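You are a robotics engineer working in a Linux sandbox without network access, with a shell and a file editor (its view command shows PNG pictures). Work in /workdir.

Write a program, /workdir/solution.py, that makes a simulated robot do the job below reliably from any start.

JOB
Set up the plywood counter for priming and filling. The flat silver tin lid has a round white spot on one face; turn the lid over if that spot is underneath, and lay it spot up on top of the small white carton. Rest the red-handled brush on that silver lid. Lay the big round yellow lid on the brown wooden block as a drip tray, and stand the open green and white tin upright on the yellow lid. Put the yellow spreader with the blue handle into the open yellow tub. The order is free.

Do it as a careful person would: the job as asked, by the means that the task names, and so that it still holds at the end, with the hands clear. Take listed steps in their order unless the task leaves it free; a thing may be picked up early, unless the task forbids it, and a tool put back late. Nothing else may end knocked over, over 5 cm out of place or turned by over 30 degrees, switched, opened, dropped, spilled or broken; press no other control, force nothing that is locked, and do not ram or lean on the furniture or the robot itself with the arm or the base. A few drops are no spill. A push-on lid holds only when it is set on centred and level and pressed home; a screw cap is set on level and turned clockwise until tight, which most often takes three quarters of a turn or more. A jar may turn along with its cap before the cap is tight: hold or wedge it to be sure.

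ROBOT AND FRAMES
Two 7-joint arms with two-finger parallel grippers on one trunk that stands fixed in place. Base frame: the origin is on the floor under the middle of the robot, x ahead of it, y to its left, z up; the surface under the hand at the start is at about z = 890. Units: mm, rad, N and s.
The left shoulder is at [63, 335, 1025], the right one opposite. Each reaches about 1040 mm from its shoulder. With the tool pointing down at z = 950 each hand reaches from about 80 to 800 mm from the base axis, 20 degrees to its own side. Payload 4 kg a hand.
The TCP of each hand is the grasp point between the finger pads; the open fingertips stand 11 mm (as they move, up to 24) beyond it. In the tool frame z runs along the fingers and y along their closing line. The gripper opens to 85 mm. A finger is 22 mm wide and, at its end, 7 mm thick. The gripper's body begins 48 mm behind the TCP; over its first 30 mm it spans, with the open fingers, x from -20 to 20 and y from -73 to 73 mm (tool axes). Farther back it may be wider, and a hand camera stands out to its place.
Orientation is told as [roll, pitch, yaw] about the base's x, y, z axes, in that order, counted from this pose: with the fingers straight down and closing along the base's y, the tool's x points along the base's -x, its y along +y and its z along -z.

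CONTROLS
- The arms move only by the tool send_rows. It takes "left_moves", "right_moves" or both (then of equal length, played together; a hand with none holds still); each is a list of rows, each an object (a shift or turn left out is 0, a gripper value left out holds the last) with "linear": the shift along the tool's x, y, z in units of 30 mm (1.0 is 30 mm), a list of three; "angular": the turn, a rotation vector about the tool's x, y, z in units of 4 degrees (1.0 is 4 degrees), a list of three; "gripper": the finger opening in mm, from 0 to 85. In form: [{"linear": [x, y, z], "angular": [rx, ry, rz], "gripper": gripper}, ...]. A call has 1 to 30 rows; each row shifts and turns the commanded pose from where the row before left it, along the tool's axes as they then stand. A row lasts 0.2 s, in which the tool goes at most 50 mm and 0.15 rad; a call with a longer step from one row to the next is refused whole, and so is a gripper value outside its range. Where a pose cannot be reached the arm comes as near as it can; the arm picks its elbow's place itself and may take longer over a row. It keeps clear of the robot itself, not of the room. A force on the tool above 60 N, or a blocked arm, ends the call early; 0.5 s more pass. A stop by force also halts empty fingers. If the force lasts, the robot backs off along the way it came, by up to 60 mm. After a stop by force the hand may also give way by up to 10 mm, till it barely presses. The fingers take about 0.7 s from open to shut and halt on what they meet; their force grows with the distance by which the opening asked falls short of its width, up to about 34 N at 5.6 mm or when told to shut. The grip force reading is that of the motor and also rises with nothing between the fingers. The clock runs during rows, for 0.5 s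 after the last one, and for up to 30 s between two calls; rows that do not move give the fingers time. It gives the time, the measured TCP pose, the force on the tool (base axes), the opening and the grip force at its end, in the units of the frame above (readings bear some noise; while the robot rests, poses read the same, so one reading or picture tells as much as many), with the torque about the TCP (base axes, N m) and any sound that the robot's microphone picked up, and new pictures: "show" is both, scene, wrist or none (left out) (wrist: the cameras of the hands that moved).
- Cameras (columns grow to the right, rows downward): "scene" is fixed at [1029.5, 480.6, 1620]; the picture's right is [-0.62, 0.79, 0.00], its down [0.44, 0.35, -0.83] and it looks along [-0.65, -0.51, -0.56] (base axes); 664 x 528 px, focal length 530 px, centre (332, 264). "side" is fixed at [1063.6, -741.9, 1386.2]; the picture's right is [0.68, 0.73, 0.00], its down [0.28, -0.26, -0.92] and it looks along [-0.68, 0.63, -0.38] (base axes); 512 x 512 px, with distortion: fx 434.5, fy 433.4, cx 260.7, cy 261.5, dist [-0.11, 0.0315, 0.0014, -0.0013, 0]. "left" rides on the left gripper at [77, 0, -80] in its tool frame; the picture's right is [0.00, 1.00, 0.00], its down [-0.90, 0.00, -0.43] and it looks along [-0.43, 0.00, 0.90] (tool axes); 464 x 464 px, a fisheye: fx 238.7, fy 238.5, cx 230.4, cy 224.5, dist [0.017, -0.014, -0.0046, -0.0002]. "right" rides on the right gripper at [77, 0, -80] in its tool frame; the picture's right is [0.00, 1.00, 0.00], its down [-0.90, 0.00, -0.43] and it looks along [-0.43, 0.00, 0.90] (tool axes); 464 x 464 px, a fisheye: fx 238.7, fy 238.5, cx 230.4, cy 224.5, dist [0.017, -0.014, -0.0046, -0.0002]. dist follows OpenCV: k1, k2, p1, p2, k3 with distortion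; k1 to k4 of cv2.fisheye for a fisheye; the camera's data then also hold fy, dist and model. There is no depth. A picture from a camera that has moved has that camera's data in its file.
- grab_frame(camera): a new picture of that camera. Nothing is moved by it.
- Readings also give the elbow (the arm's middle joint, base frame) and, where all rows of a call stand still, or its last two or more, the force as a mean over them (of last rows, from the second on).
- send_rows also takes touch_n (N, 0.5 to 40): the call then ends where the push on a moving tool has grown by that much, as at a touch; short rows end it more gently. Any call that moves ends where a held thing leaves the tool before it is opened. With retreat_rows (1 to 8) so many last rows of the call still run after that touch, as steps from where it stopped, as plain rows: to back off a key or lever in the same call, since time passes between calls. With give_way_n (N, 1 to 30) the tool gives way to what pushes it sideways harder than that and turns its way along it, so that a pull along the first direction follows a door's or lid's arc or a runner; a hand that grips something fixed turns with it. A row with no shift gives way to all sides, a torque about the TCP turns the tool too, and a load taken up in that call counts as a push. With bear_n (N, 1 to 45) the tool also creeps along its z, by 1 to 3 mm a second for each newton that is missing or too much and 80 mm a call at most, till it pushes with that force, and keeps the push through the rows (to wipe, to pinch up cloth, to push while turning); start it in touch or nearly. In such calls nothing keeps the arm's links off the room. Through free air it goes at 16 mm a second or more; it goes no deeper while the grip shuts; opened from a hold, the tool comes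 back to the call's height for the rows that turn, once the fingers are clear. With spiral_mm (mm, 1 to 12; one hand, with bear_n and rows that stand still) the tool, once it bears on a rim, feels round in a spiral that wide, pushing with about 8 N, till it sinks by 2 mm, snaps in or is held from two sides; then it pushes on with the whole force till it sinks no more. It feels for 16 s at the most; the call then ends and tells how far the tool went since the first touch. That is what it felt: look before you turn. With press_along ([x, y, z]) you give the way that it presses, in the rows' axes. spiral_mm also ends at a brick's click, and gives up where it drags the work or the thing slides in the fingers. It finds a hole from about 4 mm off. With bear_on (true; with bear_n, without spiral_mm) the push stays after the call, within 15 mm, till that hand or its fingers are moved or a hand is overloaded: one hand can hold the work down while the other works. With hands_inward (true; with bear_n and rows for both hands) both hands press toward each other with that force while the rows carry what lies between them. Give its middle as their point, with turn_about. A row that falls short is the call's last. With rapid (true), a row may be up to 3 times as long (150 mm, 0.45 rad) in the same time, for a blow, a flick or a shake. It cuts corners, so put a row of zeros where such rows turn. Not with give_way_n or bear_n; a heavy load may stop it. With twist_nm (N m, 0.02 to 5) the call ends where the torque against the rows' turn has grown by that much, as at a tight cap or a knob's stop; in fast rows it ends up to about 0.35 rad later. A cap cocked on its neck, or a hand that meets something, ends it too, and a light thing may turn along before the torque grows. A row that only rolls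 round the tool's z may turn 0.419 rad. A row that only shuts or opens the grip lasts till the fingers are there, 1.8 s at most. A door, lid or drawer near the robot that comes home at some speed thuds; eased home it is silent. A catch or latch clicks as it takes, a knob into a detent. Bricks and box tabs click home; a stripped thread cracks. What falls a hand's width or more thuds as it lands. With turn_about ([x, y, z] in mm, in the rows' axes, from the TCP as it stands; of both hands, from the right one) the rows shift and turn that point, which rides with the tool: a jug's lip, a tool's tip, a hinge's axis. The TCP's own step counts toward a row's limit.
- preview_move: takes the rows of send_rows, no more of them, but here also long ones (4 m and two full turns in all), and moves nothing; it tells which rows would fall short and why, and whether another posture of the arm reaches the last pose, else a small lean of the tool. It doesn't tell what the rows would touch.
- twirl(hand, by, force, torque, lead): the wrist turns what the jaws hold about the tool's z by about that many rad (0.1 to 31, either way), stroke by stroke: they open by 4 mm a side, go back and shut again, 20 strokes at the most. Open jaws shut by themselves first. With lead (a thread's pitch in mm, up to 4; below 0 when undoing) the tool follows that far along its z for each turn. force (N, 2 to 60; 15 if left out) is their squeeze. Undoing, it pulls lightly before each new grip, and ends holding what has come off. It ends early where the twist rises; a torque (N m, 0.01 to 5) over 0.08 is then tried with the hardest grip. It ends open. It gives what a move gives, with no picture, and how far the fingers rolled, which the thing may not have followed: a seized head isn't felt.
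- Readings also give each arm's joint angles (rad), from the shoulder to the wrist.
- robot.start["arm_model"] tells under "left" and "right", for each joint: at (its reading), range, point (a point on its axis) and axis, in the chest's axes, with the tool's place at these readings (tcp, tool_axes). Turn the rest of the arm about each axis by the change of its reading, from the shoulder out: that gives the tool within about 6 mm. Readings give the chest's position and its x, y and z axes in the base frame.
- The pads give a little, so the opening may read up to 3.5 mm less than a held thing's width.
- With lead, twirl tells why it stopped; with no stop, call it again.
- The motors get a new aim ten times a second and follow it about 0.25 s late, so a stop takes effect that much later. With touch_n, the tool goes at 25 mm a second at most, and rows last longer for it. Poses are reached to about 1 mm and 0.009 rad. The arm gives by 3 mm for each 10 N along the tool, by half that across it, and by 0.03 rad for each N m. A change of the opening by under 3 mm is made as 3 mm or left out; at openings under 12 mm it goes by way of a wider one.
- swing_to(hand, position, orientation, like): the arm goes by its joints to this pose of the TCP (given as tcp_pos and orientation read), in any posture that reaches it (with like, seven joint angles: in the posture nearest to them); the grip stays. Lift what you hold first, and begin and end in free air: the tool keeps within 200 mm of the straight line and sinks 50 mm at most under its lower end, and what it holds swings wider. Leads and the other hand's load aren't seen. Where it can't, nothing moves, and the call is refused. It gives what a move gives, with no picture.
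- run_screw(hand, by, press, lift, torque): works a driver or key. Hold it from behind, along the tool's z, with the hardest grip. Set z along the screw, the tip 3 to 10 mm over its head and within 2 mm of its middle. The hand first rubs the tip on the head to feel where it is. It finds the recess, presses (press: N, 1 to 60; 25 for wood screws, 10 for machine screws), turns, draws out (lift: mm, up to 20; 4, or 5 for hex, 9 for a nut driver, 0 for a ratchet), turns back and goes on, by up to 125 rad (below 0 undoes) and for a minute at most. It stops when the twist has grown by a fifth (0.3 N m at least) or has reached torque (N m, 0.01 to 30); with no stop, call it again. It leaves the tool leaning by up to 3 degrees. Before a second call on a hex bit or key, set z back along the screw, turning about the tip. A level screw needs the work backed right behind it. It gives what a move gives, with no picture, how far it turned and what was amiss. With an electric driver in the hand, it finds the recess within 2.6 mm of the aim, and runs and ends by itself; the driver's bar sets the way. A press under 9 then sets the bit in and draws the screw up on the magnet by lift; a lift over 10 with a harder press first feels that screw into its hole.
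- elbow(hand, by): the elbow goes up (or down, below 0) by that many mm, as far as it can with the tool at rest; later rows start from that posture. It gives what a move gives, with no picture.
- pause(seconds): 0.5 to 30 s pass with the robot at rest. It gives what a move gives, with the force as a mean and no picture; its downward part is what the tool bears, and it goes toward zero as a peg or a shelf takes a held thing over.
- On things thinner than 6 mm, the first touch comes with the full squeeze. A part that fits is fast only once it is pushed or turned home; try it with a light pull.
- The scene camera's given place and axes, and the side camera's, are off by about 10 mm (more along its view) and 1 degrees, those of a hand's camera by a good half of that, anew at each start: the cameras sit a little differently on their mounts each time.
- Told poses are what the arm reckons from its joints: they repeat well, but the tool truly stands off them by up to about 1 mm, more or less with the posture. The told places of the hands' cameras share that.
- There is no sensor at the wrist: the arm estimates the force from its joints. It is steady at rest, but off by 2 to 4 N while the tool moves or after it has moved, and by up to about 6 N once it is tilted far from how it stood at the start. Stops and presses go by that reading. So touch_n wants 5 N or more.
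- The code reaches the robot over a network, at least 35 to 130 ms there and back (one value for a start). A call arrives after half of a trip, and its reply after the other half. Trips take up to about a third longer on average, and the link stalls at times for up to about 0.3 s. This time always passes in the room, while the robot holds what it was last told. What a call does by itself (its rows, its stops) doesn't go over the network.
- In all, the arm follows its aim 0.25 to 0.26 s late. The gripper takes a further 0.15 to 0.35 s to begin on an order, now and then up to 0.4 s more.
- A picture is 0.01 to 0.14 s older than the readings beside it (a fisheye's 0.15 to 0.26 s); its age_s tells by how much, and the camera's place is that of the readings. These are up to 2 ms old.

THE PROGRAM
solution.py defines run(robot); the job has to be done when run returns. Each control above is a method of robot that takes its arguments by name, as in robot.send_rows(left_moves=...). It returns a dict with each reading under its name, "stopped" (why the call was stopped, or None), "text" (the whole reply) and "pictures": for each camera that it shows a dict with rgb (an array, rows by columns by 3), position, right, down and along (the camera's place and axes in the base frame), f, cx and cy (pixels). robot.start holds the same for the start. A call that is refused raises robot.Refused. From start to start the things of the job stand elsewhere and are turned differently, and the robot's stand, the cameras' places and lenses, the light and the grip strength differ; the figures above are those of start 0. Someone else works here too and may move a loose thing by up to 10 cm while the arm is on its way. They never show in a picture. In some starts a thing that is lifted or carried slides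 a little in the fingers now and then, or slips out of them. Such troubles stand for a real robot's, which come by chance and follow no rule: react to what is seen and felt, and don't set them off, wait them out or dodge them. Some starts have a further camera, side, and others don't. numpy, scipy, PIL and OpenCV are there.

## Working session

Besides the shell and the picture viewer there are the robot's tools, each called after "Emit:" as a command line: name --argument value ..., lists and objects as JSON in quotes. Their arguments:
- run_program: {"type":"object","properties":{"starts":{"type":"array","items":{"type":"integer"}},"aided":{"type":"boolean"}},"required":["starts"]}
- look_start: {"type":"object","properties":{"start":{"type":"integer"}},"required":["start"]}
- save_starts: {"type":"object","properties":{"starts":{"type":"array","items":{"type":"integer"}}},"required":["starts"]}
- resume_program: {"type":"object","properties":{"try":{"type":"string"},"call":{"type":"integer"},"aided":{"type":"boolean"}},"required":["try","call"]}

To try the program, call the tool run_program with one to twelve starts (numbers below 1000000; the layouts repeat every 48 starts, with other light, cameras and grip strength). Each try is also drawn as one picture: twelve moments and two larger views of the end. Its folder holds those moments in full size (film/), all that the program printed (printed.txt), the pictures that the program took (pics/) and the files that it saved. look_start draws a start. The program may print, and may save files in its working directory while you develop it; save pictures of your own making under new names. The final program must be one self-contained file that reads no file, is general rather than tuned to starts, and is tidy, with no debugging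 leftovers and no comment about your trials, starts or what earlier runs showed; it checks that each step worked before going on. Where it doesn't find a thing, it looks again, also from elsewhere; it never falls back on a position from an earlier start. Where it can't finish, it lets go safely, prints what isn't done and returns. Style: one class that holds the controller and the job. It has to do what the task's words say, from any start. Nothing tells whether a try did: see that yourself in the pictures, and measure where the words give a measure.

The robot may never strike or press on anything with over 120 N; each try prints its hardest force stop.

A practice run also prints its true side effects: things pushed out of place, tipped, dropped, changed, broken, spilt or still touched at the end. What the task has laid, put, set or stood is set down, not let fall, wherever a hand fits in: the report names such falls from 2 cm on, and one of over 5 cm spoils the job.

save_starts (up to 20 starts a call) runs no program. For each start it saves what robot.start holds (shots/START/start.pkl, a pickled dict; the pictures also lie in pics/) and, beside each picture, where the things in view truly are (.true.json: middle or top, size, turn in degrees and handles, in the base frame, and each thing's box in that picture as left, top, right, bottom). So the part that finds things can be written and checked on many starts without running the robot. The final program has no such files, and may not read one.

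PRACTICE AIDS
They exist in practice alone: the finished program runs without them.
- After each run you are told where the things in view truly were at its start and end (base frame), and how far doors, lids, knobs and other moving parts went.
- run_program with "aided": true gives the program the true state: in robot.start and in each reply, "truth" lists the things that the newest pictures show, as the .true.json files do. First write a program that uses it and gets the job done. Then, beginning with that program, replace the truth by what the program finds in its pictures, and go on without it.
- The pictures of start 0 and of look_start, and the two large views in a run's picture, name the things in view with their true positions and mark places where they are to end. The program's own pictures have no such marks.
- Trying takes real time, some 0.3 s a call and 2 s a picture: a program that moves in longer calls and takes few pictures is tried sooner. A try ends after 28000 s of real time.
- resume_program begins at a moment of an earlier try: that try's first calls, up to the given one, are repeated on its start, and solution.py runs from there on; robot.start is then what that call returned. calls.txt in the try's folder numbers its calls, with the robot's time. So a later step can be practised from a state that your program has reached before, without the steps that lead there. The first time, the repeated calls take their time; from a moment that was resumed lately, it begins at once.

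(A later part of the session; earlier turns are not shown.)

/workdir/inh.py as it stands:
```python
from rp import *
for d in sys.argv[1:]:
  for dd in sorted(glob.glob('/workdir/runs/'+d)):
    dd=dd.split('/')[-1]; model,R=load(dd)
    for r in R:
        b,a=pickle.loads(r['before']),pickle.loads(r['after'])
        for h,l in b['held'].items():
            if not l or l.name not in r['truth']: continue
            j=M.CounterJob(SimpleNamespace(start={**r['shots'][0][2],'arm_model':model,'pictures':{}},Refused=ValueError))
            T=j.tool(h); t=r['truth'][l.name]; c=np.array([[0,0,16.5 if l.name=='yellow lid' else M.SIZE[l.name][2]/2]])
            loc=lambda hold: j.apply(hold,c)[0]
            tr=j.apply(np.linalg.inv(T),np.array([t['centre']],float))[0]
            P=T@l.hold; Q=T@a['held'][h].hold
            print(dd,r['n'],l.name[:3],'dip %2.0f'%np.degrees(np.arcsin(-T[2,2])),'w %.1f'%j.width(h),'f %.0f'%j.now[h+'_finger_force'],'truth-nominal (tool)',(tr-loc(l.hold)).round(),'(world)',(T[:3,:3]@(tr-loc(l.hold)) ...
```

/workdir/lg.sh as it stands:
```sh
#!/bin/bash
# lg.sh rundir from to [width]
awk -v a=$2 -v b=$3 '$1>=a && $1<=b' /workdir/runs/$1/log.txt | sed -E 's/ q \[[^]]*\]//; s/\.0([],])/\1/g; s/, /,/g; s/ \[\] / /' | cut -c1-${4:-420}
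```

Emit:
run_program --starts '[176,177,180,181,187,188,189,190,191,149,160]' --aided true

```text
start 176: the program ran to its end; ended at 430 s after 289 calls; force stops 0; side effects: none; picture: runs/022_start176/film.png
truly, at the start (base frame, mm): primer tin lid middle [487.0, 180.0, 894.0], turned -49.0 degrees; downlight box middle [587.0, 267.0, 945.0], turned -49.0 degrees; filler tub lid middle [460.0, -100.0, 906.0], turned -90.0 degrees; oak worktop offcut middle [776.0, -5.0, 903.0], turned 44.0 degrees; primer tin middle [778.0, 246.0, 925.0], turned 98.0 degrees; plastic spreader middle [692.0, -219.0, 898.0], turned 150.0 degrees; yellow filler tub middle [708.0, -429.0, 979.0], turned -59.0 degrees; paint brush middle [425.0, -389.0, 896.0], turned 133.0 degrees
truly, at the end (base frame, mm): primer tin lid middle [586.0, 263.0, 1004.0], turned -101.0 degrees; downlight box middle [586.0, 268.0, 945.0], turned -49.0 degrees; filler tub lid middle [783.0, -8.0, 934.0], turned -64.0 degrees; oak worktop offcut middle [776.0, -5.0, 903.0], turned 44.0 degrees; primer tin middle [784.0, -8.0, 973.0], turned 67.0 degrees; yellow filler tub middle [708.0, -429.0, 979.0], turned -59.0 degrees; paint brush middle [590.0, 268.0, 1015.0], turned -135.0 degrees
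truly, parts that move: peninsula top drawer slides from 0 (shut) to 410 (open) mm: 0 at the start, 0 to 0 on the way, 0 at the end; peninsula middle drawer slides from 0 (shut) to 410 (open) mm: 0 at the start, 0 to 0 on the way, 0 at the end
| sye-r90@35 Gye-r20@59 [77 look yellow lid err 9 ] Pye-r14@77 Gti-l58@98 Pti-l58@114 Gsp-r80@135 Psp-r45@150 ssi-l90@170 Gsi-l20@194 Psi-l13@215 Gbr-l58@238 Pbr-l58@251 | cpu 64

start 177: the program ran to its end; ended at 449 s after 318 calls; force stops 0; side effects: none; picture: runs/022_start177/film.png
truly, at the start (base frame, mm): primer tin lid middle [501.0, 303.0, 894.0], turned 169.0 degrees; downlight box middle [475.0, 172.0, 945.0], turned 169.0 degrees; filler tub lid middle [510.0, -100.0, 906.0], turned -90.0 degrees; oak worktop offcut middle [788.0, 62.0, 903.0], turned 83.0 degrees; primer tin middle [769.0, 292.0, 925.0], turned 128.0 degrees; plastic spreader middle [776.0, -178.0, 898.0], turned -167.0 degrees; yellow filler tub middle [702.0, -406.0, 979.0], turned 34.0 degrees; paint brush middle [465.0, -356.0, 896.0], turned 141.0 degrees
truly, at the end (base frame, mm): primer tin lid middle [475.0, 161.0, 1004.0], turned 11.0 degrees; downlight box middle [475.0, 172.0, 945.0], turned 169.0 degrees; filler tub lid middle [795.0, 65.0, 934.0], turned -58.0 degrees; oak worktop offcut middle [788.0, 62.0, 903.0], turned 83.0 degrees; primer tin middle [794.0, 64.0, 973.0], turned 109.0 degrees; yellow filler tub middle [702.0, -406.0, 979.0], turned 34.0 degrees; paint brush middle [474.0, 155.0, 1015.0], turned 90.0 degrees
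truly, parts that move: peninsula top drawer slides from 0 (shut) to 410 (open) mm: 0 at the start, 0 to 0 on the way, 0 at the end; peninsula middle drawer slides from 0 (shut) to 410 (open) mm: 0 at the start, 0 to 0 on the way, 0 at the end
| sye-r90@35 Gye-r20@56 Pye-r7@75 Gti-l58@103 Pti-l58@116 Gsp-r58@136 Psp-r58@147ASIDE Gsp-r80@166 Psp-r45@181 ssi-l90@200 [222 look silver lid err 10 ] Gsi-l20@222 Psi-l13@243 Gbr-r70@263 Pbr-r70@279 | cpu 64

start 180: the program ran to its end; ended at 458 s after 330 calls; force stops 0; side effects: none; picture: runs/022_start180/film.png
truly, at the start (base frame, mm): primer tin lid middle [734.0, 270.0, 894.0], turned 179.0 degrees; downlight box middle [732.0, 137.0, 945.0], turned 179.0 degrees; filler tub lid middle [460.0, -100.0, 906.0], turned -90.0 degrees; oak worktop offcut middle [752.0, -43.0, 903.0], turned 72.0 degrees; primer tin middle [896.0, 311.0, 925.0], turned 57.0 degrees; plastic spreader middle [861.0, -305.0, 898.0], turned 153.0 degrees; yellow filler tub middle [644.0, -377.0, 979.0], turned 90.0 degrees; paint brush middle [410.0, -319.0, 896.0], turned 141.0 degrees
truly, at the end (base frame, mm): primer tin lid middle [735.0, 136.0, 1004.0], turned 30.0 degrees; downlight box middle [731.0, 141.0, 945.0], turned 180.0 degrees; filler tub lid middle [757.0, -34.0, 933.0], turned -58.0 degrees; oak worktop offcut middle [752.0, -43.0, 903.0], turned 72.0 degrees; primer tin middle [754.0, -46.0, 973.0], turned 13.0 degrees; yellow filler tub middle [644.0, -377.0, 979.0], turned 90.0 degrees; paint brush middle [741.0, 139.0, 1015.0], turned -165.0 degrees
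truly, parts that move: peninsula top drawer slides from 0 (shut) to 410 (open) mm: 0 at the start, 0 to 0 on the way, 0 at the end; peninsula middle drawer slides from 0 (shut) to 410 (open) mm: 0 at the start, 0 to 0 on the way, 0 at the end
| sye-r90@35 Gye-r20@58 Pye-r14@74 Gti-l58@98 Pti-l58@114 Gsp-r45@135 Psp-r45@152ASIDE Gsp-r80@173 Psp-r54@197 ssi-l75@216 Gsi-l20@235 Psi-l13@257 Gbr-l70@278 Pbr-l70@292 | cpu 64

start 181: the program ran to its end; ended at 421 s after 283 calls; force stops 0; side effects: none; picture: runs/022_start181/film.png
truly, at the start (base frame, mm): primer tin lid middle [669.0, 190.0, 894.0], turned -59.0 degrees; downlight box middle [782.0, 259.0, 945.0], turned -59.0 degrees; filler tub lid middle [510.0, -50.0, 906.0], turned -90.0 degrees; oak worktop offcut middle [856.0, -85.0, 903.0], turned 65.0 degrees; primer tin middle [959.0, 241.0, 925.0], turned -148.0 degrees; plastic spreader middle [609.0, -233.0, 898.0], turned 179.0 degrees; yellow filler tub middle [883.0, -373.0, 979.0], turned -53.0 degrees; paint brush middle [475.0, -330.0, 896.0], turned -1.0 degrees
truly, at the end (base frame, mm): primer tin lid middle [786.0, 253.0, 1004.0], turned -67.0 degrees; downlight box middle [782.0, 259.0, 945.0], turned -59.0 degrees; filler tub lid middle [857.0, -86.0, 933.0], turned -59.0 degrees; oak worktop offcut middle [856.0, -85.0, 903.0], turned 65.0 degrees; primer tin middle [855.0, -88.0, 973.0], turned -166.0 degrees; yellow filler tub middle [883.0, -373.0, 979.0], turned -53.0 degrees; paint brush middle [777.0, 255.0, 1015.0], turned 45.0 degrees
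truly, parts that move: peninsula top drawer slides from 0 (shut) to 410 (open) mm: 0 at the start, 0 to 0 on the way, 0 at the end; peninsula middle drawer slides from 0 (shut) to 410 (open) mm: 0 at the start, 0 to 0 on the way, 0 at the end
| sye-r90@35 Gye-r20@58 Pye-r14@70 Gti-l35@94 Pti-l35@110 Gsp-r80@130 Psp-r45@147 ssi-l90@167 Gsi-l20@191 Psi-l13@207 Gbr-l45@226 [242 look silver lid err 8 ] Pbr-l45@242 | cpu 62

start 187: the program ran to its end; ended at 488 s after 305 calls; force stops 0; side effects: none; picture: runs/022_start187/film.png
truly, at the start (base frame, mm): primer tin lid middle [581.0, 141.0, 894.0], turned 162.0 degrees; downlight box middle [497.0, 75.0, 945.0], turned 137.0 degrees; filler tub lid middle [310.0, -100.0, 906.0], turned -90.0 degrees; oak worktop offcut middle [728.0, 56.0, 903.0], turned 169.0 degrees; primer tin middle [595.0, 251.0, 925.0], turned 109.0 degrees; plastic spreader middle [688.0, -405.0, 898.0], turned 136.0 degrees; yellow filler tub middle [475.0, -344.0, 979.0], turned 103.0 degrees; paint brush middle [274.0, -340.0, 896.0], turned -83.0 degrees
truly, at the end (base frame, mm): primer tin lid middle [496.0, 64.0, 1004.0], turned 16.0 degrees; downlight box middle [497.0, 73.0, 945.0], turned 137.0 degrees; filler tub lid middle [729.0, 44.0, 934.0], turned -170.0 degrees; oak worktop offcut middle [728.0, 56.0, 903.0], turned 169.0 degrees; primer tin middle [730.0, 42.0, 973.0], turned 93.0 degrees; yellow filler tub middle [475.0, -344.0, 979.0], turned 103.0 degrees; paint brush middle [486.0, 63.0, 1015.0], turned -15.0 degrees
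truly, parts that move: peninsula top drawer slides from 0 (shut) to 410 (open) mm: 0 at the start, 0 to 0 on the way, 0 at the end
| sye-r90@36 Gye-l0@68 [94 look yellow lid err 20 ] Pye-l14@94 Gti-l70@116 Pti-l70@130 Gsp-r80@151 Psp-r45@168 ssi-l75@188 [211 look silver lid err 8 ] Gsi-l20@211 Psi-l13@228 Gbr-l58@252 Pbr-l58@267 | cpu 99

start 188: the program ran to its end; ended at 538 s after 338 calls; force stops 0; side effects: none; picture: runs/022_start188/film.png
truly, at the start (base frame, mm): primer tin lid middle [612.0, 297.0, 894.0], turned 91.0 degrees; downlight box middle [478.0, 295.0, 945.0], turned 91.0 degrees; filler tub lid middle [460.0, -100.0, 906.0], turned -90.0 degrees; oak worktop offcut middle [911.0, 71.0, 903.0], turned -160.0 degrees; primer tin middle [626.0, 138.0, 925.0], turned -146.0 degrees; plastic spreader middle [830.0, -195.0, 898.0], turned -177.0 degrees; yellow filler tub middle [679.0, -399.0, 979.0], turned 37.0 degrees; paint brush middle [436.0, -411.0, 896.0], turned -77.0 degrees
truly, at the end (base frame, mm): primer tin lid middle [481.0, 285.0, 1004.0], turned 114.0 degrees; downlight box middle [478.0, 294.0, 945.0], turned 91.0 degrees; filler tub lid middle [919.0, 75.0, 932.0], turned -35.0 degrees; oak worktop offcut middle [911.0, 71.0, 903.0], turned -160.0 degrees; primer tin middle [919.0, 75.0, 972.0], turned 125.0 degrees; yellow filler tub middle [679.0, -399.0, 979.0], turned 37.0 degrees; paint brush middle [486.0, 298.0, 1015.0], turned -105.0 degrees
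truly, parts that move: peninsula top drawer slides from 0 (shut) to 410 (open) mm: 0 at the start, 0 to 0 on the way, 0 at the end; peninsula middle drawer slides from 0 (shut) to 410 (open) mm: 0 at the start, 0 to 0 on the way, 0 at the end
| sye-r90@35 Gye-r20@60 Pye-r14@76 Gti-l45@100 Pti-l45@131 [153 look spreader moved 48 ] Gsp-r58@160 Psp-r58@170ASIDE Gsp-r80@191 Psp-r45@202 ssi-l90@222 Gsi-l20@245 Psi-l13@263 Gbr-r58@283 Pbr-r58@300 | cpu 123

start 189: the program ran to its end; ended at 613 s after 398 calls; force stops 0; side effects: none; picture: runs/022_start189/film.png
truly, at the start (base frame, mm): primer tin lid middle [408.0, 357.0, 894.0], turned -153.0 degrees; downlight box middle [467.0, 238.0, 945.0], turned -153.0 degrees; filler tub lid middle [410.0, -50.0, 906.0], turned -90.0 degrees; oak worktop offcut middle [684.0, 116.0, 903.0], turned -107.0 degrees; primer tin middle [690.0, 351.0, 925.0], turned -86.0 degrees; plastic spreader middle [641.0, -160.0, 898.0], turned 31.0 degrees; yellow filler tub middle [562.0, -355.0, 979.0], turned -100.0 degrees; paint brush middle [346.0, -374.0, 896.0], turned 52.0 degrees
truly, at the end (base frame, mm): primer tin lid middle [467.0, 231.0, 1004.0], turned 6.0 degrees; downlight box middle [467.0, 238.0, 945.0], turned -153.0 degrees; filler tub lid middle [700.0, 83.0, 930.0], turned -31.0 degrees; oak worktop offcut middle [684.0, 116.0, 903.0], turned -107.0 degrees; primer tin middle [699.0, 84.0, 970.0], turned -103.0 degrees; yellow filler tub middle [562.0, -355.0, 979.0], turned -100.0 degrees; paint brush middle [476.0, 230.0, 1015.0], turned -180.0 degrees
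truly, parts that move: peninsula top drawer slides from 0 (shut) to 410 (open) mm: 0 at the start, 0 to 0 on the way, 0 at the end; peninsula middle drawer slides from 0 (shut) to 410 (open) mm: 0 at the start, 0 to 0 on the way, 0 at the end
| sye-r90@35 Gye-r20@55 [69 look yellow lid err 9 ] Pye-r14@69 [90 look tin moved 80 ] Gti-l90@98 STOP 104 stopped (left hand): the held thing left the tool; the commanded pose is now the measured one
LOST@104 | [135 survey yellow lid moved 30 ] Gsp-r90@148 Psp-r55@165 ssi-l90@183 Gsi-l20@200 Psi-l13@221 Gbr-r70@248 STOP 262 stopped (right hand): the held thing left the tool; the commanded pose is now the measured one
LOST@263 | Gti-l80@311 Pti-l80@321 Gbr-r45@341 Pbr-r45@355 | Not done: the yellow lid is not in its place at the block.
cpu 109

start 190: the program ran to its end; ended at 400 s after 281 calls; force stops 0; side effects: none; picture: runs/022_start190/film.png
truly, at the start (base frame, mm): primer tin lid middle [513.0, 219.0, 894.0], turned 119.0 degrees; downlight box middle [386.0, 148.0, 945.0], turned 119.0 degrees; filler tub lid middle [460.0, -100.0, 906.0], turned -90.0 degrees; oak worktop offcut middle [685.0, -13.0, 903.0], turned -4.0 degrees; primer tin middle [916.0, 216.0, 925.0], turned 159.0 degrees; plastic spreader middle [733.0, -167.0, 898.0], turned 7.0 degrees; yellow filler tub middle [733.0, -401.0, 979.0], turned 10.0 degrees; paint brush middle [479.0, -391.0, 896.0], turned -57.0 degrees
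truly, at the end (base frame, mm): primer tin lid middle [385.0, 139.0, 1004.0], turned 61.0 degrees; downlight box middle [386.0, 147.0, 945.0], turned 119.0 degrees; filler tub lid middle [692.0, -16.0, 929.0], turned -53.0 degrees; oak worktop offcut middle [685.0, -13.0, 903.0], turned -4.0 degrees; primer tin middle [690.0, -14.0, 969.0], turned 131.0 degrees; yellow filler tub middle [733.0, -401.0, 979.0], turned 10.0 degrees; paint brush middle [376.0, 136.0, 1015.0], turned 30.0 degrees
truly, parts that move: peninsula top drawer slides from 0 (shut) to 410 (open) mm: 0 at the start, 0 to 0 on the way, 0 at the end; peninsula middle drawer slides from 0 (shut) to 410 (open) mm: 0 at the start, 0 to 0 on the way, 0 at the end
| sye-r90@36 Gye-r20@62 [77 look yellow lid err 22 ] Pye-r14@77 Gti-l45@98 Pti-l45@114 [134 look tin err 9 ] Gsp-r80@134 Psp-r65@148 ssi-l90@169 Gsi-l20@192 Psi-l13@209 Gbr-r80@229 Pbr-r80@243 | cpu 58

start 191: the program ran to its end; ended at 393 s after 271 calls; force stops 0; side effects: none; picture: runs/022_start191/film.png
truly, at the start (base frame, mm): primer tin lid middle [453.0, 260.0, 894.0], turned -166.0 degrees; downlight box middle [486.0, 131.0, 945.0], turned -166.0 degrees; filler tub lid middle [410.0, -50.0, 906.0], turned -90.0 degrees; oak worktop offcut middle [822.0, 38.0, 903.0], turned 166.0 degrees; primer tin middle [718.0, 285.0, 925.0], turned 100.0 degrees; plastic spreader middle [692.0, -174.0, 898.0], turned -11.0 degrees; yellow filler tub middle [522.0, -378.0, 979.0], turned -90.0 degrees; paint brush middle [370.0, -272.0, 896.0], turned -90.0 degrees
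truly, at the end (base frame, mm): primer tin lid middle [487.0, 124.0, 1004.0], turned -3.0 degrees; downlight box middle [486.0, 133.0, 945.0], turned -165.0 degrees; filler tub lid middle [828.0, 37.0, 932.0], turned -74.0 degrees; oak worktop offcut middle [822.0, 38.0, 903.0], turned 166.0 degrees; primer tin middle [831.0, 34.0, 971.0], turned 82.0 degrees; yellow filler tub middle [522.0, -378.0, 979.0], turned -90.0 degrees; paint brush middle [477.0, 129.0, 1015.0], turned -15.0 degrees
truly, parts that move: peninsula top drawer slides from 0 (shut) to 410 (open) mm: 0 at the start, 0 to 0 on the way, 0 at the end; peninsula middle drawer slides from 0 (shut) to 410 (open) mm: 0 at the start, 0 to 0 on the way, 0 at the end
| sye-r90@35 Gye-r32@57 Pye-r21@73 Gti-l58@93 Pti-l58@104 Gsp-r80@124 Psp-r65@142 ssi-l90@161 Gsi-l20@179 Psi-l13@195 Gbr-r58@219 Pbr-r58@232 | cpu 63

start 149: the program ran to its end; ended at 844 s after 498 calls; force stops 0; side effects: none; picture: runs/022_start149/film.png
truly, at the start (base frame, mm): primer tin lid middle [549.0, 642.0, 4.0], turned 180.0 degrees; downlight box middle [547.0, 331.0, 945.0], turned 180.0 degrees; filler tub lid middle [460.0, -50.0, 906.0], turned -90.0 degrees; oak worktop offcut middle [827.0, 66.0, 903.0], turned -129.0 degrees; primer tin middle [691.0, 348.0, 925.0], turned 150.0 degrees; plastic spreader middle [814.0, -206.0, 898.0], turned -124.0 degrees; yellow filler tub middle [576.0, -375.0, 979.0], turned -175.0 degrees; paint brush middle [477.0, -227.0, 896.0], turned 3.0 degrees
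truly, at the end (base frame, mm): primer tin lid middle [549.0, 642.0, 4.0], turned 180.0 degrees; downlight box middle [549.0, 317.0, 945.0], turned -177.0 degrees; filler tub lid middle [835.0, 69.0, 934.0], turned -130.0 degrees; oak worktop offcut middle [827.0, 66.0, 903.0], turned -129.0 degrees; primer tin middle [832.0, 69.0, 973.0], turned 157.0 degrees; yellow filler tub middle [576.0, -375.0, 979.0], turned -175.0 degrees; paint brush middle [477.0, -227.0, 896.0], turned 3.0 degrees
truly, parts that move: peninsula top drawer slides from 0 (shut) to 410 (open) mm: 0 at the start, 0 to 0 on the way, 0 at the end; peninsula middle drawer slides from 0 (shut) to 410 (open) mm: 0 at the start, 0 to 0 on the way, 0 at the end
| [27 survey silver lid err 1050 ] [35 look silver lid err 1050 ] sye-r90@35 [44 look silver lid err 1050 ] [62 look silver lid err 1043 ] [68 look silver lid err 1042 ] Gye-l20@68 [84 look silver lid err 1042 ] Pye-l14@84 [94 look silver lid err 1042 ] [105 look silver lid err 1042 ] Gti-l58@105 [115 look silver lid err 1042 ] Pti-l58@115 [124 look silver lid err 1042 ] [138 look silver lid err 1046 ] Gsp-r58@138 [153 look silver lid err 1046 ] Psp-r58@153ASIDE [162 look silver lid err 1046 ] [174 look silver lid err 1046 ] Gsp-r90@174 [190 look silver lid err 1046 ] Psp-r55@190 [200 look silver lid err 1046 ] [211 look silver lid err 1046 ] Gsi-l32@211!FAIL | [251 survey silver lid err 1049 ] [259 look silver lid moved 382 silver lid err 1189 ] NOPLAN-pick-si@259 | [295 survey silver lid err 1189 ] NOPLAN-pick-si@295 | [324 survey silver lid err 1189 ] NOPLAN-pick-si@324 | [353 survey silver lid err 1189 ] NOPLAN-pick-si@353 | [382 survey silver lid err 1188 ] NOPLAN-pick-si@382 | [411 survey silver lid err 1188 ] NOPLAN-pick-si@411 | [440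 survey silver lid err 1188 ] NOPLAN-pick-si@440 | [469 survey silver lid err 1188 ] NOPLAN-pick-si@469 | [498 survey silver lid err 1188 ] Not done: the silver lid is not in its place at the carton.
Not done: the brush is not in its place at the silver lid.
cpu 209

start 160: the program ran to its end; ended at 949 s after 513 calls; force stops 0; side effects: none; picture: runs/022_start160/film.png
truly, at the start (base frame, mm): primer tin lid middle [62.0, 210.0, 50.0], turned -60.0 degrees; downlight box middle [456.0, 80.0, 945.0], turned -121.0 degrees; filler tub lid middle [460.0, -100.0, 906.0], turned -90.0 degrees; oak worktop offcut middle [768.0, 12.0, 903.0], turned 19.0 degrees; primer tin middle [556.0, 286.0, 925.0], turned -135.0 degrees; plastic spreader middle [722.0, -219.0, 898.0], turned -5.0 degrees; yellow filler tub middle [668.0, -402.0, 979.0], turned 70.0 degrees; paint brush middle [410.0, -373.0, 896.0], turned -55.0 degrees
truly, at the end (base frame, mm): primer tin lid middle [62.0, 210.0, 50.0], turned -60.0 degrees; downlight box middle [449.0, 68.0, 945.0], turned -120.0 degrees; filler tub lid middle [769.0, 10.0, 932.0], turned -35.0 degrees; oak worktop offcut middle [768.0, 12.0, 903.0], turned 19.0 degrees; primer tin middle [773.0, 9.0, 971.0], turned 110.0 degrees; yellow filler tub middle [668.0, -402.0, 979.0], turned 70.0 degrees; paint brush middle [410.0, -373.0, 896.0], turned -55.0 degrees
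truly, parts that move: peninsula top drawer slides from 0 (shut) to 410 (open) mm: 0 at the start, 0 to 0 on the way, 0 at the end; peninsula middle drawer slides from 0 (shut) to 410 (open) mm: 0 at the start, 0 to 0 on the way, 0 at the end
| | | [97 survey silver lid err 1041 ] [105 look silver lid err 1041 ] sye-r90@105 [114 look silver lid err 1040 gone ['brush']] [127 look silver lid err 1041 ] Gye-r20@127 [146 look silver lid err 1041 gone ['spreader', 'brush']] Pye-r14@146 [156 look silver lid err 1041 ] [171 look silver lid err 1042 ] Gti-l58@171 [187 look silver lid err 1042 ] Pti-l58@187 [196 look silver lid err 1042 ] [207 look silver lid err 1042 ] Gsp-r80@207 [223 look silver lid err 1042 ] Psp-r65@223 [232 look silver lid err 1042 ] [243 look silver lid err 1042 ] Gsi-l32@243!FAIL | [279 survey silver lid moved 829 silver lid err 1490 ] NOPLAN-slide-si@279 | [308 survey silver lid err 1490 ] NOPLAN-slide-si@308 | [337 survey silver lid err 1491 ] NOPLAN-slide-si@337 | [366 survey silver lid err 1490 ] NOPLAN-slide-si@366 | [395 survey silver lid err 1490 ] NOPLAN-slide-si@395 | [424 survey silver lid err 1490 ] NOPLAN-slide-si@424 | [454 survey silver lid err 1491 ] NOPLAN-slide-si@454 | [484 survey silver lid err 1491 ] NOPLAN-slide-si@484 | [513 survey silver lid err 1491 ] Not done: the silver lid is not in its place at the carton.
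Not done: the brush is not in its place at the silver lid.
cpu 260
```

```bash
cd /workdir; python inh.py '022_*' | cut -c5-190 | grep -E " (yel|tin) "; ./lg.sh 022_start189 90 106 160; grep -E "^(78|98|135) (look|survey)" runs/022_start189/log.txt | sed -E 's/^([0-9]+) .*truth/\1/'; for d in 149 160; do grep -E "survey" runs/022_start$d/log.txt | grep -oE "^[0-9]+|sil\([^ ]*|car\([^ ]*|bru\([^ ]*" | tr '\n' ' '; echo; done; cat v/all.txt
```

```text
start149 84 yel dip 14 w 19.7 f 27 truth-nominal (tool) [ 2. -6. -9.] (world) [-10.   2.  -3.] truth-seen [ 4. -6. -2.] tilt nom 14 seen 14 true 18
start149 115 tin dip 58 w 6.7 f 27 truth-nominal (tool) [-0. -0. -0.] (world) [ 0. -0.  0.] truth-seen [ 3. -0. -2.] tilt nom 0 seen 0 true 1
start160 146 yel dip 14 w 20.4 f 43 truth-nominal (tool) [ 2.  3. -0.] (world) [-0. -2. -3.] truth-seen [ 3.  3. -6.] tilt nom 14 seen 14 true 16
start160 187 tin dip 58 w 6.8 f 43 truth-nominal (tool) [-2.  0. -1.] (world) [ 1. -0.  2.] truth-seen [ 3.  0. -1.] tilt nom 0 seen 0 true 0
start176 77 yel dip 14 w 20.0 f 38 truth-nominal (tool) [-2. -9. -4.] (world) [-6. -0. -8.] truth-seen [ 0. -9.  0.] tilt nom 14 seen 14 true 20
start176 114 tin dip 58 w 6.9 f 38 truth-nominal (tool) [ 2. -0. -0.] (world) [ 1. -1.  1.] truth-seen [-2. -0.  4.] tilt nom 1 seen 1 true 1
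start177 75 yel dip  7 w 20.0 f 42 truth-nominal (tool) [-2.  7. -2.] (world) [-3.  2. -7.] truth-seen [-1.  7. -1.] tilt nom 7 seen 7 true 12
start177 116 tin dip 58 w 6.1 f 41 truth-nominal (tool) [2. 0. 2.] (world) [ 2. -2. -0.] truth-seen [-3.  0.  1.] tilt nom 0 seen 0 true 2
start180 74 yel dip 14 w 20.0 f 37 truth-nominal (tool) [-2.  6. -5.] (world) [-6.  2. -5.] truth-seen [ 0.  6. -1.] tilt nom 14 seen 14 true 18
start180 114 tin dip 58 w 4.9 f 35 truth-nominal (tool) [ 3.  2. 19.] (world) [  5. -12. -14.] truth-seen [1. 2. 4.] tilt nom 0 seen 0 true 14
start181 70 yel dip 14 w 20.5 f 25 truth-nominal (tool) [-4.  3.  2.] (world) [ 1.  4. -3.] truth-seen [ 0.  3. -1.] tilt nom 14 seen 14 true 17
start181 110 tin dip 35 w 7.8 f 25 truth-nominal (tool) [-3.  0.  5.] (world) [ 2. -2. -5.] truth-seen [-0.  0.  1.] tilt nom 0 seen 0 true 3
start187 94 yel dip 14 w 19.2 f 26 truth-nominal (tool) [  3. -19.  -7.] (world) [  3.  12. -17.] truth-seen [  1. -19.   4.] tilt nom 14 seen 14 true 26
start187 130 tin dip 70 w 6.1 f 26 truth-nominal (tool) [ 1. -1.  0.] (world) [ 2. -0.  0.] truth-seen [ 0. -1.  3.] tilt nom 0 seen 0 true 1
start188 76 yel dip 14 w 20.4 f 31 truth-nominal (tool) [-0.  4. -4.] (world) [-5. -1. -3.] truth-seen [-4.  4. -2.] tilt nom 14 seen 14 true 17
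start188 131 tin dip 45 w 8.0 f 36 truth-nominal (tool) [-1.  0. -1.] (world) [0. 0. 1.] truth-seen [ 4.  0. -3.] tilt nom 0 seen 0 true 1
start189 69 yel dip 14 w 19.9 f 34 truth-nominal (tool) [ 1. -9. -4.] (world) [-6. -1. -7.] truth-seen [-1. -9.  1.] tilt nom 14 seen 14 true 20
start189 321 tin dip 80 w 5.7 f 32 truth-nominal (tool) [-1. -1. -1.] (world) [-0.  1.  1.] truth-seen [ 3. -1.  2.] tilt nom 0 seen 0 true 4
start190 77 yel dip 14 w 20.0 f 26 truth-nominal (tool) [  2. -21.  -4.] (world) [ -9.   2. -20.] truth-seen [ -0. -21.   3.] tilt nom 14 seen 14 true 28
start190 114 tin dip 45 w 6.8 f 24 truth-nominal (tool) [0. 0. 3.] (world) [ 2. -2. -2.] truth-seen [-2.  0. -2.] tilt nom 0 seen 0 true 4
start191 73 yel dip 21 w 20.1 f 34 truth-nominal (tool) [ 4. -7. -4.] (world) [-5.  5. -5.] truth-seen [ 1. -7. -1.] tilt nom 21 seen 21 true 26
start191 104 tin dip 58 w 6.8 f 34 truth-nominal (tool) [ 1. -0.  2.] (world) [ 2. -1. -1.] truth-seen [-1. -0.  1.] tilt nom 0 seen 0 true 2
90 look tub(562,-355,890)0.60/95 e1 blo(685,115,889)0.59/57 e2 yel(693,116,916)0.75/81 e1 tin(712,275,890)0.72/176 e0 car(463,237,890)0.53/78 e3 sil(401,355,890
91 158 l swing [644.1,316.3,1021.4] F [1.7,-0.2,0.7] w 42.4 dq 0.01  
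92 159 l swing [658.3,286.2,1005.5] F [0.3,1.7,0] w 42.4 dq 0.01  
93 160 l swing [663.2,276.2,1000.1] F [1.6,1.8,1] w 42.4 dq 0.02  
98 look tub(562,-355,890)0.59/87 e1 blo(683,116,889)0.63/53 e1 yel(692,117,916)0.77/80 e2 tin(712,275,889)0.66/161 e1 car(464,238,890)0.52/92 e2 sil(401,355,890
98 ACT G tin left 0.09395653660419927 89.99965274285316
99 163 l send_ [663.2,277.7,1000.7] F [1.9,1.2,-1] w 42.4   
100 167 l send_ ['touch_n'] [662.8,278.1,953.7] F [0.8,1.4,1.4] w 42.4   
101 169 l send_ [662.8,277.9,953.7] F [0.7,-0.1,1] w 4.8   
102 170 l send_ [663.1,277.7,1000.7] F [1.3,0.4,-4.8] w 4.8   
103 171 l swing [654.5,262,1020.3] F [2.3,1.2,-6.5] w 4.8 dq 0.01  
104 173 l swing [644.4,128.8,1043] F [0.1,1.6,-0.6] w 0.0 dq 0.02 stopped (left hand): the held thing left the tool; the commanded pose is now the measured one 
105 174 l send_ [644.4,129,1042.9] F [0.2,1.8,-0.7] w 22.1   
106 176 l send_ [644.6,129.3,1091.9] F [0.9,0.9,-0.9] w 22.1   
98 [('sil', [408.0, 357.0, 894.0], 180), ('yel', [694.0, 116.0, 934.0], 0), ('tin', [713.0, 275.0, 925.0], 0), ('spr', [641.0, -160.0, 898.0], 0), ('bru', [346.0, -374.0, 896.0], 1)]
135 [('sil', [408.0, 357.0, 894.0], 180), ('yel', [702.0, 85.0, 931.0], 4), ('tin', [707.0, 155.0, 973.0], 4), ('spr', [641.0, -160.0, 898.0], 0), ('bru', [346.0, -374.0, 896.0], 1)]
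27 car(548,330,890)0.68/140 sil(551,324,1000)0.40/117 bru(478,-227,890)0.65/214 251 car(549,316,890)0.61/158 sil(553,327,1000)0.30/133 bru(478,-227,890)0.65/205 295 car(550,316,890)0.62/204 sil(835,67,999)0.44/110 bru(478,-227,890)0.62/204 324 car(550,316,890)0.62/190 sil(835,67,999)0.46/112 bru(478,-227,890)0.66/208 353 car(550,316,890)0.62/191 sil(835,67,999)0.46/112 bru(478,-227,890)0.67/208 382 car(550,316,890)0.62/191 sil(839,65,996)0.50/95 bru(478,-227,890)0.67/208 411 car(550,316,890)0.62/190 sil(839,64,995)0.50/95 bru(478,-227,890)0.66/207 440 car(550,316,890)0.62/191 sil(839,64,995)0.49/95 bru(478,-227,890)0.67/207 469 car(550,316,890)0.62/191 sil(839,64,995)0.49/95 bru(478,-227,890)0.66/208 498 car(550,316,890)0.62/192 sil(838,64,996)0.48/92 bru(478,-227,890)0.66/207 
37 car(457,80,890)0.63/174 bru(413,-374,889)0.60/131 68 car(457,80,890)0.64/237 bru(413,-375,889)0.59/148 97 car(457,81,890)0.59/144 bru(413,-374,889)0.62/185 sil(459,92,1000)0.38/146 279 car(449,67,890)0.58/235 bru(413,-374,889)0.60/181 sil(1124,-403,889)0.39/75 308 car(449,67,890)0.59/216 bru(413,-374,889)0.61/175 sil(1124,-405,889)0.39/76 337 car(449,67,890)0.58/216 bru(413,-375,889)0.61/175 sil(1124,-407,889)0.39/75 366 car(449,67,890)0.58/218 bru(413,-374,889)0.61/175 sil(1124,-406,889)0.39/76 395 car(449,67,890)0.58/217 bru(413,-374,889)0.61/174 sil(1124,-406,889)0.40/76 424 car(450,67,890)0.58/217 bru(413,-374,889)0.61/175 sil(1124,-406,889)0.39/76 454 car(449,67,890)0.59/217 bru(413,-374,889)0.61/175 sil(1123,-407,889)0.39/76 484 car(449,67,890)0.58/217 bru(413,-374,889)0.60/174 sil(1123,-407,889)0.38/76 513 car(449,67,890)0.59/217 bru(413,-374,889)0.61/174 sil(1124,-407,889)0.38/76 
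 0 | sye-l0.6/90 Gye-r4.1/0 Pye-r4.2/14 Gti-l0.4/89 Pti-l1.1/90 Gsp-r2.0/79 Psp-r4.4/44 ssi-r2.2/90 ssi-r2.3/62 Gsi-l1.2/19 Psi-l3.0/20 Gbr-l1.3/58 Pbr-l3.1/58 | n157 l21 46s
 2 | sye-r0.4/90 Gye-r2.4/19 Pye-r3.0/14 Gti-l1.0/70 Pti-l0.3/70 Gsp-r9.8/58 Psp-r11.9/58ASIDE Gsp-r0.3/79 Psp-r3.4/44 ssi-l1.3/90 Gsi-l2.4/0 Psi-l3.3/13 Gbr-r0.6/70 Pbr-r3.3/70 | n135 l22 27s
 4 | ssi-r1.3/90 sye-l0.5/90 Gye-r4.9/0 Pye-r3.7/14 Gti-l1.4/69 Pti-l0.4/70 Gsp-r1.1/90 Psp-r3.4/55 ssi-l2.6/74 Gsi-l1.3/19 Psi-l3.4/13 Gbr-r0.8/79 Pbr-r3.5/79 | n157 l21 44s
 8 | sye-r0.4/90 Gye-r3.3/19 Pye-r2.6/14 Gti-l2.1/57 Pti-l2.8/58 Gsp-r1.2/90 Psp-r3.6/55 ssi-l5.6/49 ssi-l4.5/40 Gsi-l1.9/0 Psi-l3.1/13 Gbr-r1.2/58 Pbr-r3.4/58 | n159 l21 174s
11 | sye-r0.4/90 Gye-r2.6/19 Pye-r2.1/14 Gti-l0.5/80 Pti-l3.3/79 Gsp-r13.4/45 Psp-r12.8/45ASIDE Gsp-r0.5/79 Psp-r3.3/44 ssi-r1.8/74 Gsi-r2.7/19 Psi-r2.7/13 Gbr-l1.3/45 Pbr-l2.6/45 | n153 l22 64s
13 | sye-r0.4/90 Gye-l3.9/19 Pye-l4.1/14 Gti-l3.4/44 Pti-l0.9/45 Gsp-r12.4/79 Psp-r12.5/79ASIDE Gsp-r0.9/90 Psp-r3.5/55 ssi-r3.1/62 ssi-r1.5/62 ssi-r1.2/90 Gsi-l2.9/32 Psi-l2.4/13 Gbr-r0.9/58 Pbr-r2.6/58 | n166 l26 68s
15 | sye-r0.4/90 Gye-l3.8/19 Pye-l4.6/14 Gti-l4.6/35 Pti-l2.5/35 ssp-r2.9/40 Gsp-r0.7/79 Psp-r3.7/44 ssi-l1.4/90 Gsi-r2.2/19 Psi-r2.5/13 Gbr-r0.8/58 Pbr-r3.0/58 | n140 l21 62s
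19 | sye-l0.5/90 Gye-r3.5/19 Pye-r2.9/14 Gti-l3.2/57 Pti-l4.2/58 Gsp-r0.8/70 Psp-r3.6/75 ssi-l1.3/90 Gsi-l3.2/32 Psi-l3.2/13 Gbr-l1.1/70 Pbr-l2.8/70 | n147 l19 42s
24 | sye-r0.4/90 Gye-l2.8/19 Pye-l3.7/14 Gti-l4.5/35 Pti-l2.8/35 Gsp-r10.0/70 Psp-r12.3/70ASIDE Gsp-r0.2/79 Psp-r3.4/44 ssi-l1.7/74 Gsi-l1.9/19 Psi-l2.9/13 Gbr-r0.7/58 Pbr-r2.6/58 | n146 l22 81s
29 | sye-r0.4/90 Gye-r1.9/19 Pye-r2.7/14 Gti-l2.1/58 Pti-l2.7/58 Gsp-l10.1/58 Psp-l12.7/58ASIDE Gsp-r0.8/90 Psp-r3.0/55 ssi-l1.3/90 Gsi-l1.9/19 Psi-l2.9/13 Gbr-r0.5/79 Pbr-r3.4/79 | n146 l22 59s
31 | sye-r0.4/90 Gye-r2.7/19 Pye-r2.9/14 Gti-l3.6/45 Pti-l1.8/45 Gsp-r12.9/45 Psp-r12.4/45ASIDE Gsp-r0.3/90 Psp-r3.2/55 ssi-r1.3/90 Gsi-l2.3/32 Psi-l2.7/13 Gbr-r0.7/70 Pbr-r3.0/70 | n141 l22 45s
33 | sye-r0.4/90 Gye-r1.8/19 Pye-r3.5/7 Gti-l1.0/69 Pti-l3.6/70 Gsp-r10.1/58 Psp-r12.4/58ASIDE Gsp-r0.3/79 Psp-r3.3/44 ssi-l1.3/90 Gsi-l1.5/19 Psi-l2.6/13 Gbr-r0.6/70 Pbr-r3.3/70 | n136 l22 45s
36 | sye-r0.4/90 Gye-r2.4/19 Pye-r3.0/14 Gti-l2.7/58 Pti-l0.5/58 Gsp-r11.7/45 Psp-r12.3/45ASIDE Gsp-r0.3/79 Psp-r3.2/44 ssi-l1.5/74 Gsi-l1.6/19 Psi-l2.6/13 Gbr-l0.7/70 Pbr-l2.0/70 | n149 l22 32s
39 | sye-r0.4/90 Gye-r2.4/19 Pye-r3.5/14 Gti-l2.8/57 Pti-l3.7/58 Gsp-r0.8/79 Psp-r3.1/64 ssi-l2.0/90 ssi-l0.9/90 Gsi-l1.7/19 Psi-l2.6/13 Gbr-r1.6/58 Pbr-r3.4/58 | n145 l21 52s
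44 | sye-r0.4/90 Gye-r2.4/19 Pye-r3.2/14 Gti-l3.6/44 Pti-l2.4/45 Gsp-r11.0/58 Psp-r12.5/58ASIDE Gsp-r0.2/79 Psp-r3.2/44 ssi-l1.3/90 Gsi-l1.5/19 Psi-l2.8/13 Gbr-r0.9/58 Pbr-r3.5/58 | n139 l22 52s
46 | sye-r0.4/90 Gye-r2.7/19 Pye-r2.3/14 Gti-l3.7/45 Pti-l0.9/45 Gsp-r2.5/79 Psp-r3.5/64 ssi-l1.3/90 Gsi-l1.4/19 Psi-l3.3/13 Gbr-r0.6/79 Pbr-r3.3/79 | n111 l19 38s
 1 | sye-r0.4/90 Gye-r3.3/19 Pye-r3.2/14 Gti-l2.1/58 Pti-l0.6/58 Gsp-r1.0/79 Psp-r3.7/64 ssi-l1.3/90 ssi-l0.9/90 Gsi-l1.5/19 Psi-l2.5/13 Gbr-r0.7/70 Pbr-r3.2/70 | n117 l21 32s
 3 | sye-r0.4/90 Gye-r3.3/19 Pye-r3.1/14 Gti-l1.0/69 Pti-l0.3/70 Gsp-r1.5/79 Psp-r3.4/44 ssi-l1.3/90 Gsi-l1.7/19 Psi-l2.9/13 Gbr-r0.5/70 Pbr-r2.8/70 | n117 l19 24s
 7 | sye-r0.4/90 Gye-r1.9/19 Pye-r2.7/14 Gti-l2.1/57 Pti-l0.5/58 Gsp-r0.9/79 Psp-r3.3/64 ssi-l1.3/90 Gsi-r2.2/19 Psi-r2.1/13 Gbr-l1.0/58 Pbr-l2.6/58 | n134 l19 19s
 9 | sye-r0.4/90 Gye-r3.4/19 Pye-r3.6/14 Gti-l0.5/79 Pti-l1.8/79 Gsp-r10.2/58 Psp-r12.2/58ASIDE Gsp-r0.8/90 Psp-r2.7/55 ssi-l1.6/74 Gsi-l1.6/19 Psi-l2.6/13 Gbr-r0.5/70 Pbr-r2.8/70 | n140 l22 32s
12 | sye-r0.4/90 Gye-r2.8/19 Pye-r3.0/14 Gti-l3.7/44 Pti-l1.1/45 Gsp-r4.3/70 Psp-r3.5/75 ssi-l1.3/90 Gsi-l1.7/19 Psi-l3.3/13 Gbr-r0.5/70 Pbr-r2.7/70 | n119 l19 63s
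14 | sye-r0.4/90 Gye-r3.3/19 Pye-r3.4/21 Gti-l2.1/57 Pti-l1.5/58 Gsp-r0.5/90 Psp-r2.9/55 ssi-l1.3/90 Gsi-l1.5/19 Psi-l3.3/13 Gbr-r0.5/70 Pbr-r2.8/70 | n112 l19 134s
17 | sye-r0.4/90 sye-l0.6/90 Gye-l0.6/0 Pye-l2.2/14 Gti-l0.4/79 Pti-l1.1/79 Gsp-r0.7/90 Psp-r3.2/55 ssi-l2.6/62 Gsi-l1.3/19 Psi-l3.6/13 Gbr-l1.2/58 Pbr-l2.5/58 | n125 l21 52s
22 | sye-r0.4/90 Gye-l2.5/19 Pye-l3.4/7 Gti-l2.0/57 Pti-l0.3/58 Gsp-r10.2/58 Psp-r12.0/58ASIDE Gsp-r0.2/79 Psp-r3.7/44 Gsi-l1.4/19 Psi-l2.2/13 Gbr-l1.2/58 Pbr-l2.1/58 | n130 l20 32s
27 | ssi-r4.4/49 sye-r0.3/90 Gye-l4.8/32 Pye-l4.7/21 Gti-l3.4/44 Pti-l1.4/45 Gsp-r4.4/79 Psp-r3.6/64 ssi-r4.2/74 ssi-r1.1/90 Gsi-l2.9/32 Psi-l2.3/13 Gbr-r0.5/70 Pbr-r3.6/70 | n133 l23 70s
30 | sye-r0.4/90 Gye-r3.3/19 Pye-r3.1/14 Gti-l0.9/70 Pti-l3.1/70 Gsp-r0.8/79 Psp-r3.2/64 ssi-l1.5/90 Gsi-l1.6/19 Psi-l2.1/13 Gbr-r0.7/58 Pbr-r2.8/58 | n122 l19 39s
32 | sye-r0.4/90 Gye-r2.7/19 Pye-r2.1/14 Gti-l2.1/58 Pti-l0.5/58 Gsp-r0.9/79 Psp-r3.5/44 ssi-l1.4/90 Gsi-l1.5/19 Psi-l2.1/13 Gbr-l1.3/58 Pbr-l2.5/58 | n117 l19 43s
Not done: the yellow lid is not in its place at the block.
Not done: the tin is not in its place at the yellow lid.
34 | sye-r0.4/90 Gye-r12.8/19 Pye-r13.3/14ASIDE sye-r0.3/90 Gye-r13.0/19 Pye-r13.7/14ASIDE sye-r0.3/90 Gye-r12.6/19 Pye-r13.8/14ASIDE sye-l0.5/90 Gye-l11.7/0 Pye-l14.0/14ASIDE sye-l0.4/90 | Gsp-r11.4/58 Psp-r12.3/58ASIDE Gsp-r0.3/79 Psp-r3.5/44 ssi-r1.7/62 ssi-r1.4/74 Gsi-l1.7/19 Psi-l2.6/13 Gbr-r1.
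37 | sye-r0.4/90 Gye-r1.9/19 Pye-r2.7/14 Gti-l4.4/45 Pti-l1.3/45 Gsp-r0.5/79 Psp-r3.3/44 ssi-l1.4/90 Gsi-l1.6/19 Psi-l2.3/13 Gbr-l2.8/45 Pbr-l2.1/45 | n116 l19 27s
43 | sye-r0.6/90 Gye-l5.2/0 Pye-l5.2/14 Gti-l0.7/69 Pti-l2.8/70 Gsp-r1.9/79 Psp-r4.2/44 ssi-l1.5/74 Gsi-l1.5/19 Psi-l3.7/13 Gbr-l1.3/58 Pbr-l2.4/58 | n133 l19 58s
45 | sye-r0.4/90 Gye-r3.5/19 Pye-r2.8/14 Gti-l0.5/89 Pti-l1.3/90 Gsp-r3.3/90 Psp-r3.5/55 ssi-l1.5/90 Gsi-l1.6/19 Psi-l2.2/13 Gbr-r1.0/70 Pbr-r2.8/70 | n125 l19 38s
47 | sye-r0.4/90 Gye-r4.3/32 Pye-r3.3/21 Gti-l2.1/57 Pti-l1.5/58 Gsp-r0.8/79 Psp-r3.1/64 ssi-l1.2/90 Gsi-l1.6/19 Psi-l2.2/13 Gbr-r0.9/58 Pbr-r2.5/58 | n111 l19 29s
```

```bash
cd /workdir && python rp.py 4 150 022_start190:77:yellow 022_start190:86:yellow 022_start189:135:yellow
```

```text
(no output)
```

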